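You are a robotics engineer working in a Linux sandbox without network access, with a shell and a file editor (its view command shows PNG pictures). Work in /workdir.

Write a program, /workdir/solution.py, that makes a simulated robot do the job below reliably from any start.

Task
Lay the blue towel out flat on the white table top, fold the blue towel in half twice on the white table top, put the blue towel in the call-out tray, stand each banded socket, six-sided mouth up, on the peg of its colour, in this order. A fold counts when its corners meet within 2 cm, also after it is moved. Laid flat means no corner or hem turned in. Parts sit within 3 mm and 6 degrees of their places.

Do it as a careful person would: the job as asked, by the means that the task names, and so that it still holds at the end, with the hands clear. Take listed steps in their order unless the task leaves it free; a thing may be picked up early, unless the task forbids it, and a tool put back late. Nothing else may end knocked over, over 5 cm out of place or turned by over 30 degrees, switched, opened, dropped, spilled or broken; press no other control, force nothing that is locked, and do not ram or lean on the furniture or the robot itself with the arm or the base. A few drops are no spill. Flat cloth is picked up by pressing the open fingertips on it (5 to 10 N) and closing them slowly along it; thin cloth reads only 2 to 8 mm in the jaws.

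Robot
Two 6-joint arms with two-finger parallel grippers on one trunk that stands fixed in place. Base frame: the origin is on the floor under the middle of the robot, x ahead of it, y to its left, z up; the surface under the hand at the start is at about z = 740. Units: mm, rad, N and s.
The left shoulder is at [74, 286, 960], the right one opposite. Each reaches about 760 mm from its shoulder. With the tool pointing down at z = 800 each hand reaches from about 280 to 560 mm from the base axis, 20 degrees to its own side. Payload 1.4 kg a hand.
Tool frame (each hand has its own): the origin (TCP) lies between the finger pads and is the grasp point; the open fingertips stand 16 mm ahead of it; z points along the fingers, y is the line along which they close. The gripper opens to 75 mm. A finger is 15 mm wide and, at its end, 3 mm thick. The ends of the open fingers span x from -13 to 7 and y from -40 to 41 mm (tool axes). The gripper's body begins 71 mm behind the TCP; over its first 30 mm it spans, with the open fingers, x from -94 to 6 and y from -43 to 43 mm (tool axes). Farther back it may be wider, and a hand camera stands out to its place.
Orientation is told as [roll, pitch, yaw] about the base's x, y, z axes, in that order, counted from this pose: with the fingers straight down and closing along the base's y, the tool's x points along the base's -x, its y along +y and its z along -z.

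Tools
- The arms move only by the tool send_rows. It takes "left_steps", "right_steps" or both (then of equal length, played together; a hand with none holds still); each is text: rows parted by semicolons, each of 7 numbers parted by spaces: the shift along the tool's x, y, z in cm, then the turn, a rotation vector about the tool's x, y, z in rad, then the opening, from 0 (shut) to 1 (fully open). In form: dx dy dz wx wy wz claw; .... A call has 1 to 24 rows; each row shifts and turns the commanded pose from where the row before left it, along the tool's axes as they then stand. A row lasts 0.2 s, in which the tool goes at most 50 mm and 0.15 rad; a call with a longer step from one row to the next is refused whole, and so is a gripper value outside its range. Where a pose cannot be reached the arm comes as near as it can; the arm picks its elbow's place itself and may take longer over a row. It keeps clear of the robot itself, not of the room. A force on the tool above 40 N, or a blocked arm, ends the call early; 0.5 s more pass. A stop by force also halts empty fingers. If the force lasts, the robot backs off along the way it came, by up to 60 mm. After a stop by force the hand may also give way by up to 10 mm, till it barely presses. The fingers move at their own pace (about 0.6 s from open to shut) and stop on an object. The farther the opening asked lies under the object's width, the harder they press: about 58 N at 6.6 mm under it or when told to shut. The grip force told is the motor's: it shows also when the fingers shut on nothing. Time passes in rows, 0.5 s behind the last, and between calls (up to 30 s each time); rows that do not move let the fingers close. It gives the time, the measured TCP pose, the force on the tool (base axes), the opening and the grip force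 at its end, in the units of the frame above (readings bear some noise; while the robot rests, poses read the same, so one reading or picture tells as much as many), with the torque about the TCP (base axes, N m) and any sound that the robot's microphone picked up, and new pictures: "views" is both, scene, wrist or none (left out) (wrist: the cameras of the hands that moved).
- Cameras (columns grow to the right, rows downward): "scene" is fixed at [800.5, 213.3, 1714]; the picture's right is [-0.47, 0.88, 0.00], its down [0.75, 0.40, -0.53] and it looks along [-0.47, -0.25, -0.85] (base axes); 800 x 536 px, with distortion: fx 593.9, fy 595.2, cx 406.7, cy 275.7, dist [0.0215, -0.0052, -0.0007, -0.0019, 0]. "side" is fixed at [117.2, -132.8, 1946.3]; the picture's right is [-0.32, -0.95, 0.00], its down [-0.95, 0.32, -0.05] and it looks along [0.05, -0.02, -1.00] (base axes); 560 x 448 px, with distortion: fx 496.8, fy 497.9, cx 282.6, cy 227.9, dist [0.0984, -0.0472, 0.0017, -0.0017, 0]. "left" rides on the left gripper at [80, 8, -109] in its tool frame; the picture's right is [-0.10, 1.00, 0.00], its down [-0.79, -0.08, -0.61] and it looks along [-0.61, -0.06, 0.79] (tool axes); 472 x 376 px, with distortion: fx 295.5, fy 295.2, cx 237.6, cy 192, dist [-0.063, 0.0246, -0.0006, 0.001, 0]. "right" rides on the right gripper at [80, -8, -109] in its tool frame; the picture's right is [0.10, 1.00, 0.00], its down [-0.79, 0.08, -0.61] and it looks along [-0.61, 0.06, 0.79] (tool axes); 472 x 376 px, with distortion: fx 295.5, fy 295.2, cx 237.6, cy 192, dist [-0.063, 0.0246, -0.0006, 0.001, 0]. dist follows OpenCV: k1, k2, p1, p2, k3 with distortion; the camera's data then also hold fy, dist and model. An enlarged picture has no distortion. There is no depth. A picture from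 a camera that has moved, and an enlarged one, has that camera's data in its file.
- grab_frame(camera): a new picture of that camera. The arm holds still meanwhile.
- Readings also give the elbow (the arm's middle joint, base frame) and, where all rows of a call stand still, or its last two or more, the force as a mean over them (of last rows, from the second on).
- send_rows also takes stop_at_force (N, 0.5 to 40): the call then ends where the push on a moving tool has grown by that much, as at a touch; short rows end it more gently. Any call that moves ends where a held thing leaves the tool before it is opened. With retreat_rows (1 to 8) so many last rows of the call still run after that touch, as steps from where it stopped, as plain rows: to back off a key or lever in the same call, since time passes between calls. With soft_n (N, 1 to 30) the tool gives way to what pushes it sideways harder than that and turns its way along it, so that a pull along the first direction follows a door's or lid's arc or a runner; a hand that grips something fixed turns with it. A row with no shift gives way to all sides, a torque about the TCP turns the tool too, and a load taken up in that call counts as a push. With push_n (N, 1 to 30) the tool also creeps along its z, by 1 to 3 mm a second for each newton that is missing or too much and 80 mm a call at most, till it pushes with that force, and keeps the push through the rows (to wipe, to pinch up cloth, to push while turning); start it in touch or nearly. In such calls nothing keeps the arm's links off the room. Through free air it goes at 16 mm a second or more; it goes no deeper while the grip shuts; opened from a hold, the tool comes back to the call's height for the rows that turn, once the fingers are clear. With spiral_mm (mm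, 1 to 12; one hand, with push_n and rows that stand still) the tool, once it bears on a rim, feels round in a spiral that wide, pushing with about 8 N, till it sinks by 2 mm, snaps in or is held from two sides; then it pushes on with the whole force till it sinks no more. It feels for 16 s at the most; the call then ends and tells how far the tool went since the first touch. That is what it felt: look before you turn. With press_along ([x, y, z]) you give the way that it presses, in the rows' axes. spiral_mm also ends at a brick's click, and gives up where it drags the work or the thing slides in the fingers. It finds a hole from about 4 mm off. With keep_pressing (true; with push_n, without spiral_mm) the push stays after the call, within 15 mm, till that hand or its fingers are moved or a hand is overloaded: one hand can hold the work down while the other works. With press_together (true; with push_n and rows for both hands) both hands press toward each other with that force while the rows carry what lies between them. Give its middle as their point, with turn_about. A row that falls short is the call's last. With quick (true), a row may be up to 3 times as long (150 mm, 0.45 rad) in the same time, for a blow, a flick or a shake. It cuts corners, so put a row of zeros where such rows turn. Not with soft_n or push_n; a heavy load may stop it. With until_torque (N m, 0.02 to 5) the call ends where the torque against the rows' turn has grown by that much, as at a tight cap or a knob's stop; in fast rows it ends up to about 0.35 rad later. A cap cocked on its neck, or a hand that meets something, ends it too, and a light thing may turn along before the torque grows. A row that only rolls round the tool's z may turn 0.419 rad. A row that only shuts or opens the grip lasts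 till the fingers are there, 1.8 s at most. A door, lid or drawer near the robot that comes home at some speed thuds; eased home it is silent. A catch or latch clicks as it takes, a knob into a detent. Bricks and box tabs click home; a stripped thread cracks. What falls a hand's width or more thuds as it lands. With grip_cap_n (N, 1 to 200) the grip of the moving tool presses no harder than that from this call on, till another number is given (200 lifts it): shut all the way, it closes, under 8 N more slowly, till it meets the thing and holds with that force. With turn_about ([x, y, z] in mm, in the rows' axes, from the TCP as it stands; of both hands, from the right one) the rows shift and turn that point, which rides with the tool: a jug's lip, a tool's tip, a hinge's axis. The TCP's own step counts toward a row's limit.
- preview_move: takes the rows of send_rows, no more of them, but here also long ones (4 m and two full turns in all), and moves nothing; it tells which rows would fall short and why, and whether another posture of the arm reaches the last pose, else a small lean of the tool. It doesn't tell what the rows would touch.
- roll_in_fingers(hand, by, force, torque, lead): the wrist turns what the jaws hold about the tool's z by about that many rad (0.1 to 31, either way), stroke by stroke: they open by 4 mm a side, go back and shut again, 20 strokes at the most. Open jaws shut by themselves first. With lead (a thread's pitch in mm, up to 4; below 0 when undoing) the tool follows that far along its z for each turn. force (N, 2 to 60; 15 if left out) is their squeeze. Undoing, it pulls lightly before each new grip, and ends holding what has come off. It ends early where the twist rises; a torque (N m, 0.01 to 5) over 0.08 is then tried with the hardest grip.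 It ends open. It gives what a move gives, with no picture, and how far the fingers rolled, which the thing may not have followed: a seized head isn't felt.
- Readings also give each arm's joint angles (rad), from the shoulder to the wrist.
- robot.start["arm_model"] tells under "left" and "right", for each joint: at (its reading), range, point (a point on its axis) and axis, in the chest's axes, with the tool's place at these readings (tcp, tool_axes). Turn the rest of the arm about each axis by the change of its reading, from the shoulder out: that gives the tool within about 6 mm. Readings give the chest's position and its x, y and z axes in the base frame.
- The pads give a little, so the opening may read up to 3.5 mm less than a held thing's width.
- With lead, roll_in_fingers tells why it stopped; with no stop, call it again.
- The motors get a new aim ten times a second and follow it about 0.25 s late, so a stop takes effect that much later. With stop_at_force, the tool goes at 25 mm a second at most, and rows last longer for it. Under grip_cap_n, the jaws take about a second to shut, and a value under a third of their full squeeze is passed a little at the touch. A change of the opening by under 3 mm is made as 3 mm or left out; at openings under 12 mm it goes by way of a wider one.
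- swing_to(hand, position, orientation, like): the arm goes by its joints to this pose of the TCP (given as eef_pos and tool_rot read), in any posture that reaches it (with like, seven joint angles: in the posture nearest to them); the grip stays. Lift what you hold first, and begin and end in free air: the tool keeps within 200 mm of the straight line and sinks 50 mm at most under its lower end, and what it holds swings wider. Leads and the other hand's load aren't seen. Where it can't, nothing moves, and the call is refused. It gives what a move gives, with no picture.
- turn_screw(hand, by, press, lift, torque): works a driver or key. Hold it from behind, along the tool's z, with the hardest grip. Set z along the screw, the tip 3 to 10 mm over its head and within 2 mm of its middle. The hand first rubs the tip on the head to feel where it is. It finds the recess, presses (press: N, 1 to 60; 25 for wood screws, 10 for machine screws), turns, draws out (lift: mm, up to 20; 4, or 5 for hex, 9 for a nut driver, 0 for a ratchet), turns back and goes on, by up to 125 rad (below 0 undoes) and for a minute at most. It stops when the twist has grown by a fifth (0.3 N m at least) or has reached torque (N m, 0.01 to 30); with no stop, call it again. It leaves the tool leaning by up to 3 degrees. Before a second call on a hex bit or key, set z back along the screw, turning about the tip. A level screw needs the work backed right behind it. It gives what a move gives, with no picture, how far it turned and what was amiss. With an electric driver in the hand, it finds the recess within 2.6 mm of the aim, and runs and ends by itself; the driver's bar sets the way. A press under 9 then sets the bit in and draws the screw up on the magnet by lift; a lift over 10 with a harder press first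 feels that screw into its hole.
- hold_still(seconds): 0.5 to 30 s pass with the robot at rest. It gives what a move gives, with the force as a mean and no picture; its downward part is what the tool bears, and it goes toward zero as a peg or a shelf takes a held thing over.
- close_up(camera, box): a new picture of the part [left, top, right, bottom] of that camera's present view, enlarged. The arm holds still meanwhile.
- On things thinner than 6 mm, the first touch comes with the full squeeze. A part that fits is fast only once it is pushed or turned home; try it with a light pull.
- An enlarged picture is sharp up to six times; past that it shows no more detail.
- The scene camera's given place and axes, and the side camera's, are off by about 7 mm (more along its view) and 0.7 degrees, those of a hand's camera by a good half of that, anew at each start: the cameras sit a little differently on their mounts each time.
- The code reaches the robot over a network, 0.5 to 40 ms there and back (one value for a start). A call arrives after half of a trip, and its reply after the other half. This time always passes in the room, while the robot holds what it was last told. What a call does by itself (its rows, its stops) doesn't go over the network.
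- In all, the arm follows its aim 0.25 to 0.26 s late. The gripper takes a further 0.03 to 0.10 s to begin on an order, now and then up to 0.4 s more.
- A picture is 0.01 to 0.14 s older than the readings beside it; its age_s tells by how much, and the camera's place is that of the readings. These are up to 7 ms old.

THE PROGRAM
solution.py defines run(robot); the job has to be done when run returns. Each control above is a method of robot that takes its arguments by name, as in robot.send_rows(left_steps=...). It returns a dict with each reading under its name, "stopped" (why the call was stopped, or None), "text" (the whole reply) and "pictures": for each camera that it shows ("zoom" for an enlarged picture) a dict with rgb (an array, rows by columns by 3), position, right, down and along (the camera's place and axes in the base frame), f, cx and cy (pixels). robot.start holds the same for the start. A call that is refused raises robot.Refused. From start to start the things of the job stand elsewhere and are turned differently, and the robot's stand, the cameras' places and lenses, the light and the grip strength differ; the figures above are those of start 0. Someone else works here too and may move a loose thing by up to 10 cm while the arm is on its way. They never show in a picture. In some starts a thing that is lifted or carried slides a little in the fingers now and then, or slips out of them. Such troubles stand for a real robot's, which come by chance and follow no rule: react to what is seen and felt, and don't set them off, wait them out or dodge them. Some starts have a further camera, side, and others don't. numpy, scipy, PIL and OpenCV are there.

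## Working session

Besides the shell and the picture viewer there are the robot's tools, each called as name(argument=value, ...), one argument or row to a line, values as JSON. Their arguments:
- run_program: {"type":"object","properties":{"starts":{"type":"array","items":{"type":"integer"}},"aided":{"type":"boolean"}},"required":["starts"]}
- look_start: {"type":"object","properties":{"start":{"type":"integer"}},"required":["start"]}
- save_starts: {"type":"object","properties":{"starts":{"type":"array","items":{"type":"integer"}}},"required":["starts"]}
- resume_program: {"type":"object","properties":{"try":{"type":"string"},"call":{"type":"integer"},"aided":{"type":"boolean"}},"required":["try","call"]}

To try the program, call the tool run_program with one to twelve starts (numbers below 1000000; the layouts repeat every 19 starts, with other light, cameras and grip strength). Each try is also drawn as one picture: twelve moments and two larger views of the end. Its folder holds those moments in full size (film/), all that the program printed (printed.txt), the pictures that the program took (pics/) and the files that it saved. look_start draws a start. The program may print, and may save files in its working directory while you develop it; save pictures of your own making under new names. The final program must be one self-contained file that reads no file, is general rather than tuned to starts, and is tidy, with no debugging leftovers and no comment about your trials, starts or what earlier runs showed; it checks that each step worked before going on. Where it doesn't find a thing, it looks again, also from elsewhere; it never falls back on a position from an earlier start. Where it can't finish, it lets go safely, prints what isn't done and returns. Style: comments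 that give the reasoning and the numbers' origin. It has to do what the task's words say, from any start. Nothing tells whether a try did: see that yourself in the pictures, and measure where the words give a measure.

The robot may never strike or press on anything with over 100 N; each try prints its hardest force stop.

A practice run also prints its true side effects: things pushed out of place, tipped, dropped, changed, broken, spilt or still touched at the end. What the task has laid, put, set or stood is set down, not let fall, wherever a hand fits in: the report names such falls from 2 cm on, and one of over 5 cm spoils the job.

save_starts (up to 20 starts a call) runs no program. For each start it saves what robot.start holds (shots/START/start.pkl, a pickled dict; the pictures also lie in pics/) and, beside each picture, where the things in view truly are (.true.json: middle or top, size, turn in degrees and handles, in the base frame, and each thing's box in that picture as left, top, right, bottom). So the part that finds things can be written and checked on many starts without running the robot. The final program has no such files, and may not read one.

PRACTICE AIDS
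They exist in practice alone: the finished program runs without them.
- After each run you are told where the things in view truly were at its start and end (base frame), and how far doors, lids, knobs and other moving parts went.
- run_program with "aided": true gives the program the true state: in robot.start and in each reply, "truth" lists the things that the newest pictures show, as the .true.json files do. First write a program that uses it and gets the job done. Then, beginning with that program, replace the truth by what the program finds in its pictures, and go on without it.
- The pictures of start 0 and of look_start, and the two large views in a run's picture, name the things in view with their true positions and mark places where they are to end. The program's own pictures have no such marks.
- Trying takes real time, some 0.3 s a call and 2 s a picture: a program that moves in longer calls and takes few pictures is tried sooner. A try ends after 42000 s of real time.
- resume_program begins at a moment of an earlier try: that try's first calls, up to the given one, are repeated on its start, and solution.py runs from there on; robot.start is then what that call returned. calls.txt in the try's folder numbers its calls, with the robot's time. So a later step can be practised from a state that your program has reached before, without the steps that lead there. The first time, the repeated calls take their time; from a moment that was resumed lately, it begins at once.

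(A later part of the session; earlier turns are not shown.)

View /workdir/tmp/a.png

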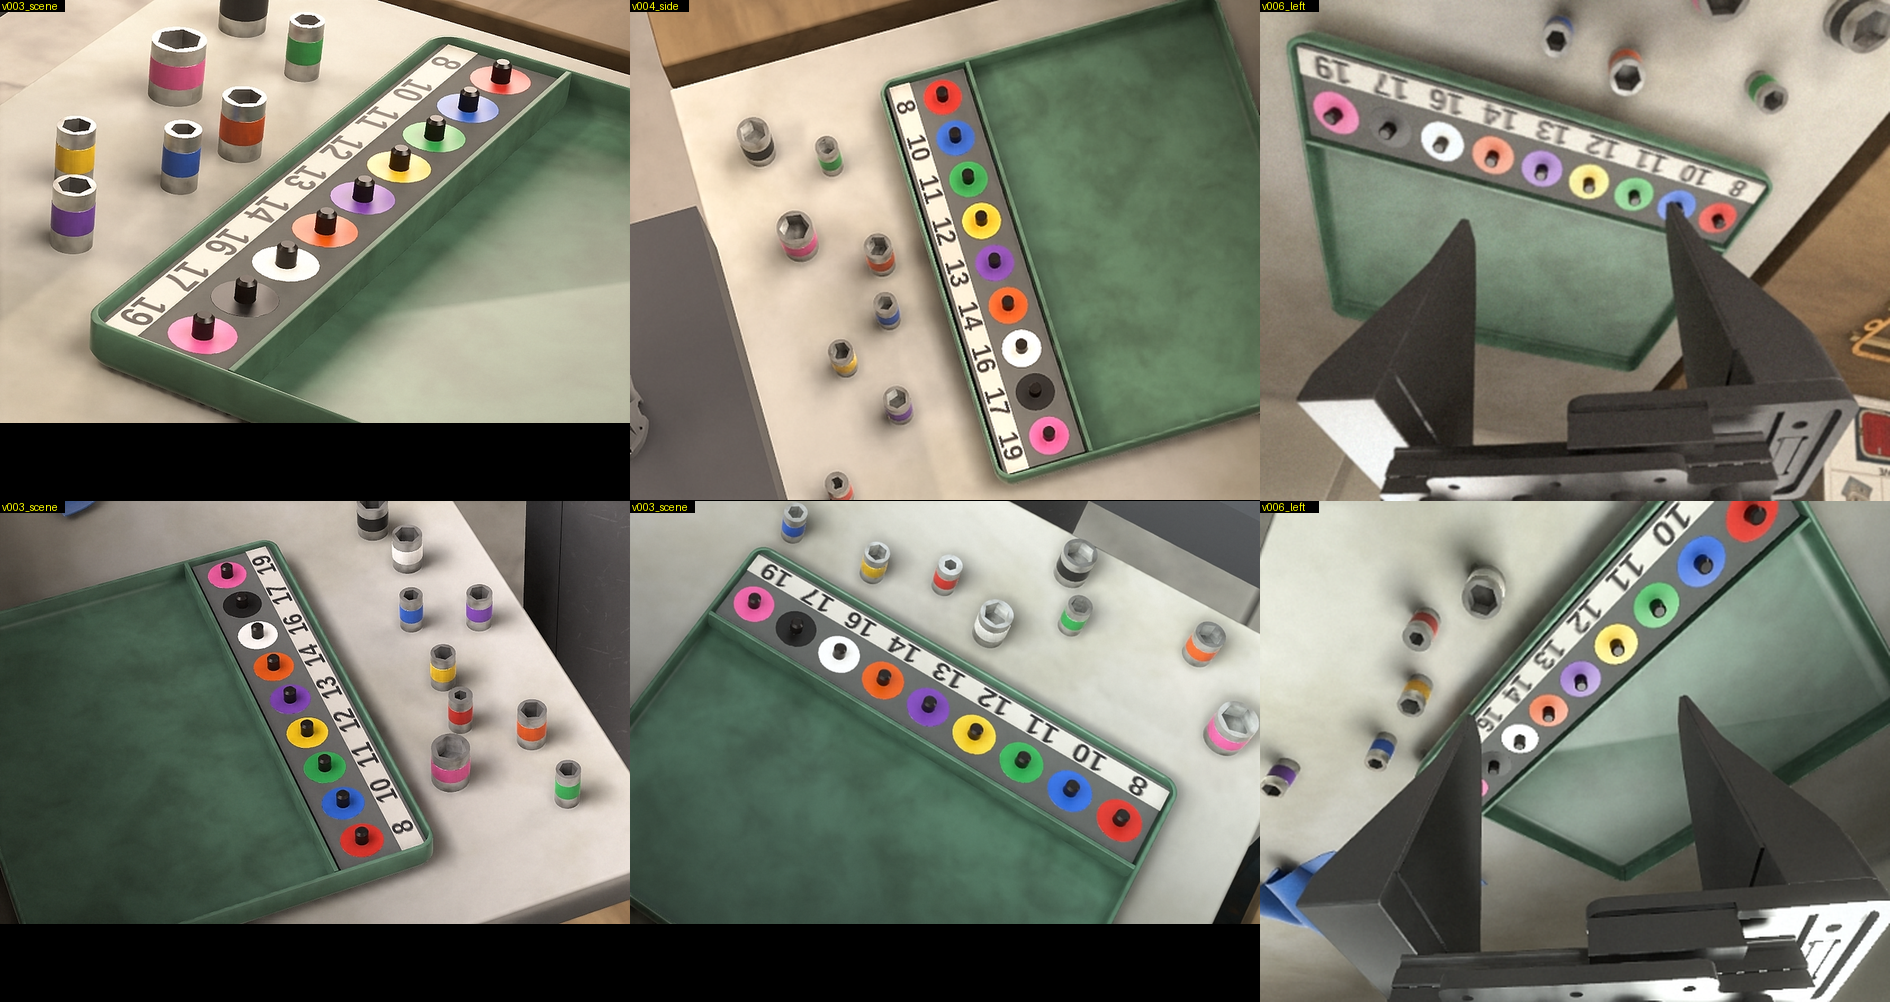

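```bash
cd /workdir && wc -l src/*.py && cat build.sh && cat src/00*.py src/10_geometry.py src/20_view.py
```

```text
  150 src/10_geometry.py
   80 src/20_view.py
  244 src/30_rig.py
  268 src/40_rail.py
   78 src/45_table.py
  173 src/50_outline.py
  203 src/60_towel.py
  253 src/62_lay.py
  180 src/64_fold.py
   37 src/80_job.py
 1666 total
#!/bin/bash
# build.sh            -> final program;  build.sh dev/x.py -> with debug hooks and that run()
cd /workdir
if [ -z "$1" ]; then cat src/[0-9]*.py > solution.py; else cat src/[0-9]*.py dev/debug.py "$@" > solution.py; fi
python3 -c "import ast;ast.parse(open('solution.py').read())"
cat src/[0-9]*.py > dev/core.py
import cv2
import numpy as np
from scipy import ndimage
from scipy.optimize import least_squares, linear_sum_assignment
from scipy.spatial.transform import Rotation

HANDS = ('left', 'right')
UP = np.array([0.0, 0.0, 1.0])
TABLE_Z = 740.0  # given in the task


# ----------------------------------------------------------------------------------------------
# Geometry and the arms' kinematics
# ----------------------------------------------------------------------------------------------

def rot(v):
    """Rotation matrix of a rotation vector."""
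    return cv2.Rodrigues(np.asarray(v, float))[0]


def rotvec(R):
    return Rotation.from_matrix(R).as_rotvec()


def unit(v):
    v = np.asarray(v, float)
    return v / max(np.linalg.norm(v), 1e-9)


def dist(a, b):
    """Distance on the table, heights left aside."""
    return np.hypot(*np.moveaxis(np.asarray(a, float)[..., :2] - np.asarray(b, float)[..., :2], -1, 0))


def at_height(p, z):
    p = np.asarray(p, float)
    return np.concatenate([p[..., :2], np.broadcast_to(np.asarray(z, float)[..., None], p.shape[:-1] + (1,))], -1)


def heading(v):
    return np.arctan2(v[1], v[0])


def toward(angle):
    return np.array([np.cos(angle), np.sin(angle), 0.0])


def wrap(angle):
    return (angle + np.pi) % (2 * np.pi) - np.pi


FINGERS_DOWN = np.diag([-1.0, 1.0, -1.0])


def aim(yaw, lean=0.0):
    """Tool axes with the fingers leaning from straight down toward `yaw`; the jaws close level."""
    return rot([0, 0, yaw]) @ rot([0, -lean, 0]) @ FINGERS_DOWN


def trailing(R, forward, angle):
    """Tool axes tilted so that the fingers point back against the way that the hand goes."""
    return rot(np.cross(UP, forward) * angle) @ R


# Link lengths and joint ranges as robot.start["arm_model"] gives them. The joints are taken as
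# base turn, shoulder, elbow, wrist pitch, wrist yaw and roll.
SHOULDER = {'left': np.array([60.0, 300.0, 960.0]), 'right': np.array([60.0, -300.0, 960.0])}
SHOULDER_OUT, UPPER_ARM, FOREARM, FOREARM_BEND, WRIST = 20.0, 264.0, 252.24, 0.2402, 74.0
WRIST_TO_TCP = np.array([43.6, 0.0, 166.5])
# The elbow is kept 0.25 rad from straight, which costs 4 mm of reach: a stretched arm cannot tell forces.
JOINT_LOW = np.array([-2.58, -1.535, FOREARM_BEND + 0.25, -1.535, -1.535, -2.059])
JOINT_HIGH = np.array([2.58, 2.059, 3.054, 1.535, 1.535, 2.059])


def chain(hand, q):
    """Places of shoulder, elbow, wrist pitch, wrist yaw and TCP, and the tool's axes."""
    R = rot([0, 0, q[0]])
    points = [SHOULDER[hand] + R[:, 0] * SHOULDER_OUT]
    for length, pitch in ((UPPER_ARM, q[1]), (FOREARM, q[1] + q[2] - FOREARM_BEND), (WRIST, q[1] + q[2] + q[3])):
        points.append(points[-1] + length * (np.sin(pitch) * R[:, 0] + np.cos(pitch) * UP))
    R = R @ rot([0, q[1] + q[2] + q[3], 0]) @ rot([-q[4], 0, 0]) @ rot([0, 0, q[5]])
    return np.array(points + [points[-1] + R @ WRIST_TO_TCP]), R


def joints_for(hand, p, R):
    """Closed-form inverse of chain(), elbow up. Out of reach, the elbow comes out past its stop."""
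    w = p - R @ WRIST_TO_TCP - SHOULDER[hand]
    turn = heading(w)
    out, side, z = toward(turn), toward(turn + np.pi / 2), R[:, 2]
    pitch = np.arctan2(z @ out, z[2]) % (2 * np.pi)
    r, h = w @ out - SHOULDER_OUT - WRIST * np.sin(pitch), w[2] - WRIST * np.cos(pitch)
    c = (r * r + h * h - UPPER_ARM ** 2 - FOREARM ** 2) / (2 * UPPER_ARM * FOREARM)
    bend = np.arccos(max(c, -1.0)) if c <= 1 else 1 - c
    shoulder = np.arctan2(r, h) - np.arctan2(FOREARM * np.sin(bend), UPPER_ARM + FOREARM * np.cos(bend))
    x0 = out * np.cos(pitch) - UP * np.sin(pitch)
    return np.array([turn, shoulder, bend + FOREARM_BEND, pitch - shoulder - bend - FOREARM_BEND,
                     np.arcsin(np.clip(z @ side, -1, 1)), np.arctan2(R[:, 0] @ np.cross(z, x0), R[:, 0] @ x0)])


class Arm:
    """Converts between what the motors read and where the hand truly is.

    The task says that the two differ by millimetres and 2 to 6 degrees. That is modelled by a zero
    error of each joint, sag of the three pitch joints in step with the hand's lever about them,
    a shift of the whole arm and an error of the camera's mount. `error` holds these 18 numbers.
    """
    SPREAD = np.r_[0.02, 0.02, 0.02, 0.05, 0.05, 0.05,  # joint zeros, rad
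                   0.02, 0.02, 0.02,                    # sag, rad per metre of lever
                   2.0, 2.0, 2.0,                       # shift, mm
                   3.0, 3.0, 4.0, 0.006, 0.006, 0.006]  # mount: "a good half" of 7 mm and 0.7 degrees
    USUAL = np.r_[np.zeros(6), 0.02, 0.02, 0.02, np.zeros(9)]

    def __init__(self, hand, start):
        self.hand = hand
        self.error = self.USUAL.copy()
        p, R = self.read(start)
        view = View(start['pictures'][hand])
        self.mount = R.T @ (view.p - p), R.T @ view.R

    def read(self, reply):
        return (np.array(reply[self.hand + '_eef_pos'], float),
                Rotation.from_euler('xyz', reply[self.hand + '_tool_rot']).as_matrix() @ FINGERS_DOWN)

    def joint_error(self, q, error):
        points, _ = chain(self.hand, q)
        levers = (points[4] - points[:3]) @ toward(q[0]) / 1000
        return error[:6] + np.r_[0, error[6:9] * levers, 0, 0]

    def true_pose(self, q, error=None):
        error = self.error if error is None else error
        points, R = chain(self.hand, q + self.joint_error(q, error))
        return points[4] + error[9:12], R

    def motor_joints(self, p, R):
        q = joints_for(self.hand, p - self.error[9:12], R)
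        return q - self.joint_error(q - self.error[:6], self.error)

    def room(self, p, R):
        """How far (rad) the nearest joint stays from its stop; below zero the pose is out of reach."""
        q = self.motor_joints(p, R)
        return min((q - JOINT_LOW).min(), (JOINT_HIGH - q).min())

    def camera_in_tool(self, error=None):
        error = self.error if error is None else error
        return self.mount[0] + error[12:15], rot(error[15:18]) @ self.mount[1]

    def camera_pose(self, q, error=None):
        p, R = self.true_pose(q, error)
        place, axes = self.camera_in_tool(error)
        return p + R @ place, R @ axes


# ----------------------------------------------------------------------------------------------
# Pictures
# ----------------------------------------------------------------------------------------------

class View:
    """A picture with its lens and its camera's pose (the reported one, unless another is given)."""

    def __init__(self, picture, p=None, R=None):
        self.picture = picture
        self.rgb = picture['rgb']
        self.size = np.array(self.rgb.shape[1::-1])
        self.focal = np.array([picture['f'], picture.get('fy', picture['f'])])
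        self.centre = np.array([picture['cx'], picture['cy']])
        self.lens = np.asarray(picture.get('dist', np.zeros(5)), float)
        if R is None:
            p = np.array(picture['position'], float)
            R = Rotation.from_matrix(np.stack([picture[k] for k in ('right', 'down', 'along')], 1)).as_matrix()
        self.p, self.R = p, R

    def moved(self, step, about):
        """The same picture as if taken from a pose shifted by step[:3] and turned by step[3:]."""
        Q = rot(step[3:])
        return View(self.picture, about + Q @ (self.p - about) + step[:3], Q @ self.R)

    def pixels(self, points):
        d = (np.asarray(points, float) - self.p) @ self.R
        z = np.maximum(d[..., 2], 1.0)
        x, y = d[..., 0] / z, d[..., 1] / z
        if self.lens.any():
            k1, k2, p1, p2, _ = self.lens
            r2 = np.minimum(x * x + y * y, 1.5)  # the polynomial folds back far outside the picture
            k = 1 + k1 * r2 + k2 * r2 * r2
            x, y = x * k + 2 * p1 * x * y + p2 * (r2 + 2 * x * x), y * k + p1 * (r2 + 2 * y * y) + 2 * p2 * x * y
        return np.stack([x, y], -1) * self.focal + self.centre

    def shows(self, points, border=0):
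        uv = self.pixels(points)
        return ((uv >= border) & (uv <= self.size - 1 - border)).all(-1)

    def rays(self, pixels):
        xy = (np.asarray(pixels, float) - self.centre) / self.focal
        if self.lens.any():
            xy = cv2.undistortPoints(xy.reshape(-1, 1, 2), np.eye(3), self.lens).reshape(xy.shape)
        return np.concatenate([xy, np.ones_like(xy[..., :1])], -1) @ self.R.T

    def on_level(self, pixels, z):
        """Where the pixels' rays meet the level plane at height z."""
        d = self.rays(pixels)
        return self.p + d * ((z - self.p[2]) / np.minimum(d[..., 2], -1e-3))[..., None]

    def sample(self, points, image=None):
        """The image's values (colours, unless another image is given) at points; NaN outside."""
        uv = self.pixels(points).astype(np.float32)
        shape = uv.shape[:-1]
        uv = uv.reshape(shape[0], -1, 2)
        image = np.asarray(self.rgb if image is None else image, np.float32)
        out = cv2.remap(image, uv[..., 0], uv[..., 1], cv2.INTER_LINEAR, borderValue=(np.nan,) * 4)
        return out.reshape(shape + image.shape[2:])


class Plan:
    """A square grid on a level plane, for pictures resampled as seen from straight above."""

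    def __init__(self, centre, half, cell):
        self.cell = cell
        self.count = int(2 * half / cell) + 1
        self.origin = np.asarray(centre, float) - [half, half, 0]

    def points(self):
        steps = np.arange(self.count) * self.cell
        x, y = np.meshgrid(steps, steps)
        return self.origin + np.stack([x, y, np.zeros_like(x)], -1)

    def place(self, cells):
        return at_height(np.asarray(cells, float) * self.cell + self.origin[:2], self.origin[2])

    def cells(self, points):
        return (np.asarray(points, float)[..., :2] - self.origin[:2]) / self.cellcat: 'src/00*.py': No such file or directory
```

```bash
cd /workdir && cat src/30_rig.py
```

```text
# ----------------------------------------------------------------------------------------------
# Moving and looking, in the true frame
# ----------------------------------------------------------------------------------------------

class GiveUp(Exception):
    """The job cannot be carried on; the text says why."""


FULL_OPENING = 75.0
FINGER_END = np.array([-3.0, 0.0, 16.0])  # middle of the fingers' ends in the tool frame (task)
FINGER_APEX = np.array([[6.0, -39.3, 16.0], [6.0, 39.3, 16.0]])  # the open fingers' corners nearest the camera
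ROWS_PER_CALL = 24
ROW_TURN = 0.12  # rad a row, under the 0.15 allowed
CHEST = np.array([[-130.0, -430.0, 780.0], [150.0, 430.0, 850.0]])  # the block that bears the arms, from pictures
# Points on the gripper's body (task), on the wrist behind it and on the camera's case, in the tool frame.
HAND_HULL = np.array([(x, y, z) for xs, ys, zs in (((-94, -37, 20), (-45, 0, 45), (-71, -101)), ((-85, 0), (-40, 40), (-140, -200)),
                                                   ((66, 97), (-24, 24), (-95, -125))) for x in xs for y in ys for z in zs], float)


def chest_gap(points):
    return np.linalg.norm(np.maximum(np.maximum(CHEST[0] - points, points - CHEST[1]), 0), axis=-1)


def yaw_of(R):
    return heading(np.cross(R[:, 1], UP))


def hull(tip, R):
    return tip + (HAND_HULL - FINGER_END) @ R.T


class Rig:
    """The robot with calibrated poses. A hand's pose is (place of the fingers' end, tool axes)."""

    def __init__(self, robot):
        self.robot = robot
        self.reply = robot.start
        self.arms = {hand: Arm(hand, robot.start) for hand in HANDS}
        self.fixed = {name: View(picture) for name, picture in robot.start['pictures'].items() if name not in HANDS}
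        self.lenses = {name: View(picture) for name, picture in robot.start['pictures'].items()}
        self.jaws = {hand: FULL_OPENING for hand in HANDS}
        self.ground = lambda points: TABLE_Z  # height of what stands under the points, once that is known

    def call(self, control, **arguments):
        reply = getattr(self.robot, control)(**arguments)
        if 'left_eef_pos' in reply:
            self.reply = reply
        return reply

    def joints(self, hand):
        return joints_for(hand, *self.arms[hand].read(self.reply))

    def pose(self, hand):
        p, R = self.arms[hand].true_pose(self.joints(hand))
        return p + R @ FINGER_END, R

    def tip(self, hand):
        return self.pose(hand)[0]

    def axes(self, hand):
        return self.pose(hand)[1]

    def opening(self, hand):
        return self.reply[hand + '_opening']

    def joints_at(self, hand, tip, R):
        return self.arms[hand].motor_joints(tip - R @ FINGER_END, R)

    def room(self, hand, tip, R):
        """How freely the hand takes the pose: rad to a joint's stop, with 100 mm to chest or table counted as 1."""
        points = hull(tip, R)
        mast = dist(tip - 257 * R[:, 2], [0, 0]) - 130  # the wrist must stay off the post between the shoulders
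        gap = min(chest_gap(np.vstack([points, tip])).min() - 5, (points[:, 2] - self.ground(points)).min(), mast)
        return min(self.arms[hand].room(tip - R @ FINGER_END, R), gap / 100)

    def body(self, hand, tip, R):
        """Points all along the arm and round the hand."""
        points, _ = chain(hand, self.joints_at(hand, tip, R))
        return np.vstack([np.linspace(a, b, 5) for a, b in zip(points, points[1:])] + [hull(tip, R)])

    def arm_gap(self, poses):
        """Between the two arms. Under some 45 mm the robot holds them back, and does not tell."""
        left, right = (self.body(hand, *(poses.get(hand) or self.pose(hand))) for hand in HANDS)
        return np.linalg.norm(left[:, None] - right, axis=-1).min()

    def leg(self, hand, begin, end, count):
        """Motor joints along a straight line, or along an even joint move if the line leaves the reach."""
        (p0, R0), (p1, R1) = begin, end
        parts = np.arange(1, count + 1) / count
        turn = rotvec(R0.T @ R1)
        line = np.array([self.joints_at(hand, p0 + s * (p1 - p0), R0 @ rot(s * turn)) for s in parts])
        first = self.joints_at(hand, p0, R0)
        jumps = np.abs(np.diff(np.vstack([first, line]), axis=0)).max()
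        if (line > JOINT_LOW).all() and (line < JOINT_HIGH).all() and jumps < 0.5:
            return line
        return first + parts[:, None] * (np.clip(line[-1], JOINT_LOW + 0.02, JOINT_HIGH - 0.02) - first)

    def move(self, paths, speed=200.0, rest=0, **options):
        """Leads the hands through their poses together, at `speed` mm a second at most.

        Each move starts from the measured pose, so what the soft joints fell short of before is
        made good. Returns the last reply; its "stopped" tells if the move ended early.
        """
        paths = {hand: [self.pose(hand)] + [self.within_reach(hand, *pose, margin=0.0) for pose in path] for hand, path in paths.items()}
        poses = {hand: [self.arms[hand].read(self.reply)] for hand in paths}
        scale = 3 if options.get('quick') else 1
        for k in range(1, max(map(len, paths.values()))):
            ends = {hand: (path[min(k - 1, len(path) - 1)], path[min(k, len(path) - 1)]) for hand, path in paths.items()}
            count, over = 1, max(max(np.linalg.norm(b[0] - a[0]) / (0.2 * speed),
                                     np.linalg.norm(rotvec(a[1].T @ b[1])) / ROW_TURN / scale) for a, b in ends.values())
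            while True:
                count = max(1, int(np.ceil(count * over)))
                legs = {hand: [(points[4], R) for points, R in (chain(hand, q) for q in self.leg(hand, *ends[hand], count))]
                        for hand in paths}
                over = max(max(np.linalg.norm(b[0] - a[0]) / 49, np.linalg.norm(rotvec(a[1].T @ b[1])) / 0.147) / scale
                           for hand in paths for a, b in zip(poses[hand][-1:] + legs[hand], legs[hand]))
                if over <= 1:
                    break
            for hand in paths:
                poses[hand] += legs[hand]
        rows = {hand: [np.r_[a[1].T @ (b[0] - a[0]) / 10, rotvec(a[1].T @ b[1]), self.jaws[hand] / FULL_OPENING]
                       for a, b in zip(chain_, chain_[1:] + chain_[-1:] * rest)] for hand, chain_ in poses.items()}
        return self.send(rows, **options)

    def send(self, rows, **options):
        count = len(next(iter(rows.values())))
        for first in range(0, count, ROWS_PER_CALL):
            steps = {hand + '_steps': ';'.join(' '.join('%.5f' % v for v in row) for row in part[first:first + ROWS_PER_CALL])
                     for hand, part in rows.items()}
            reply = self.call('send_rows', **steps, **options)
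            if reply['stopped']:
                break
        return reply

    def go(self, hand, tip, R=None, **options):
        return self.move({hand: [(np.asarray(tip, float), self.axes(hand) if R is None else R)]}, **options)

    def shift(self, hands, by, **options):
        hands = [hands] if isinstance(hands, str) else hands
        return self.move({hand: [(self.tip(hand) + by, self.axes(hand))] for hand in hands}, **options)

    def set_jaws(self, hands, openings, **options):
        """One row for each opening (mm) while the hands stand still."""
        hands = [hands] if isinstance(hands, str) else hands
        self.jaws.update({hand: openings[-1] for hand in hands})
        return self.send({hand: [np.r_[np.zeros(6), o / FULL_OPENING] for o in openings] for hand in hands}, **options)

    def camera_pose(self, name):
        if name in HANDS:
            return self.arms[name].camera_pose(self.joints(name))
        return self.fixed[name].p, self.fixed[name].R

    def look(self, name):
        picture = self.call('grab_frame', camera=name)['pictures'][name]
        return View(picture, *self.camera_pose(name))

    def outlook(self, name):
        """The camera's present pose and lens, without taking a picture."""
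        return View(self.lenses[name].picture, *self.camera_pose(name))

    def look_at(self, name, points):
        """An enlarged picture that just holds the points, as far as the camera covers them."""
        whole = self.outlook(name)
        uv = np.clip(whole.pixels(points).reshape(-1, 2), 0, whole.size)
        share = np.clip((np.ptp(uv, axis=0) / whole.size).max(), 1 / 6, 1)  # sharp up to six times (task)
        half = share * whole.size / 2
        middle = np.clip((uv.min(0) + uv.max(0)) / 2, half, whole.size - half)
        box = [int(v) for v in np.r_[middle - half, middle + half]]
        picture = self.call('close_up', camera=name, box=box)['pictures']['zoom']
        return View(picture, *self.camera_pose(name))

    def parked(self, hand):
        """Swung out to its own side, a hand hides nothing of the table from the fixed cameras."""
        yaw = 1.6 if hand == 'left' else -1.6
        return at_height(SHOULDER[hand] + 260 * toward(yaw), 950), aim(yaw)

    def park(self, hands=HANDS):
        """Parks the hands together, and one by one if they stop each other."""
        for group in [hands] + [[hand] for hand in hands] * 2:
            away = [hand for hand in group if np.linalg.norm(self.tip(hand) - self.parked(hand)[0]) > 30]
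            if away:
                self.jaws.update({hand: FULL_OPENING for hand in away})
                self.move({hand: self.way_to(hand, *self.parked(hand)) for hand in away}, speed=240)

    def way_to(self, hand, tip, R, over=TABLE_Z + 130):
        """Poses that rise, travel and sink. The default height clears even the crumpled towel.

        The travel keeps on an arc round the shoulder, as a straight line could cut the chest.
        """
        now, R0 = self.pose(hand)
        way = []
        if now[2] < over - 15:
            way.append(self.within_reach(hand, at_height(now, over), R0))
        a, b = now - SHOULDER[hand], tip - SHOULDER[hand]
        if abs(wrap(heading(b) - heading(a))) > 0.9:
            q = (self.joints_at(hand, *(way[-1] if way else (now, R0)))
                 + self.joints_at(hand, *self.within_reach(hand, at_height(tip, max(over, tip[2])), R))) / 2
            p, middle = self.arms[hand].true_pose(q)
            way.append((p + middle @ FINGER_END, middle))
        if tip[2] < over - 15:
            way.append(self.within_reach(hand, at_height(tip, over), R))
        return way + [(tip, R)]

    def within_reach(self, hand, tip, R, margin=0.08):
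        """The pose itself, or one with the fingers leaning outward, then raised, then drawn in, as little as needed."""
        outward = unit(at_height(tip - SHOULDER[hand], 0))
        for short in (0, 25, 50, 100):
            for rise in range(0, 100, 12):
                for lean in np.arange(0, 1.5, 0.05):
                    pose = tip + rise * UP - short * outward, rot(np.cross(outward, UP) * lean) @ R
                    if self.room(hand, *pose) > margin:
                        return pose
        return tip, R

    def reached(self, hand, tip):
        return np.linalg.norm(self.tip(hand) - tip) < 15  # the soft joints rest up to a centimetre off (task)

    def clear_of_fingers(self, hand, view, points):
        """Which points the hand's camera sees past its open fingers."""
        place, axes = self.arms[hand].camera_in_tool()
        sight = (points - view.p) @ view.R @ axes.T
        # Where the sight lines pass the fingers' face that is turned to the camera.
        _, y, z = np.moveaxis(place + sight * ((FINGER_APEX[0, 0] - place[0]) / np.minimum(sight[..., :1], -1e-3)), -1, 0)
        return view.shows(points) & ((z > 24) | ((np.abs(y) < 32) & (z > -30)))

    def carry_poses(self, hand, points, yaw):
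        """Poses through the points with one yaw, as near to the wanted one as the arm allows."""
        best = (np.inf, None)
        for turn in sorted(np.arange(-3.0, 3.1, 0.2), key=abs):
            poses = [self.within_reach(hand, point, aim(yaw + turn)) for point in points]
            miss = max(np.linalg.norm(pose[0] - point) + 1000 * (self.room(hand, *pose) < 0.05) for pose, point in zip(poses, points))
            best = min(best, (miss + 25 * abs(turn), poses), key=lambda choice: choice[0])
            if best[0] <= 25 * abs(turn) + 5:
                break
        return best[1]

    def least_lean(self, hand, points, yaw):
        """The least lean with which level jaws reach all the points, or None."""
        for lean in list(np.arange(0, 0.85, 0.05)) + [-0.1, -0.2, -0.3]:
            if all(self.room(hand, point, aim(yaw, lean)) > 0.06 for point in points):
                return lean
        return None
```

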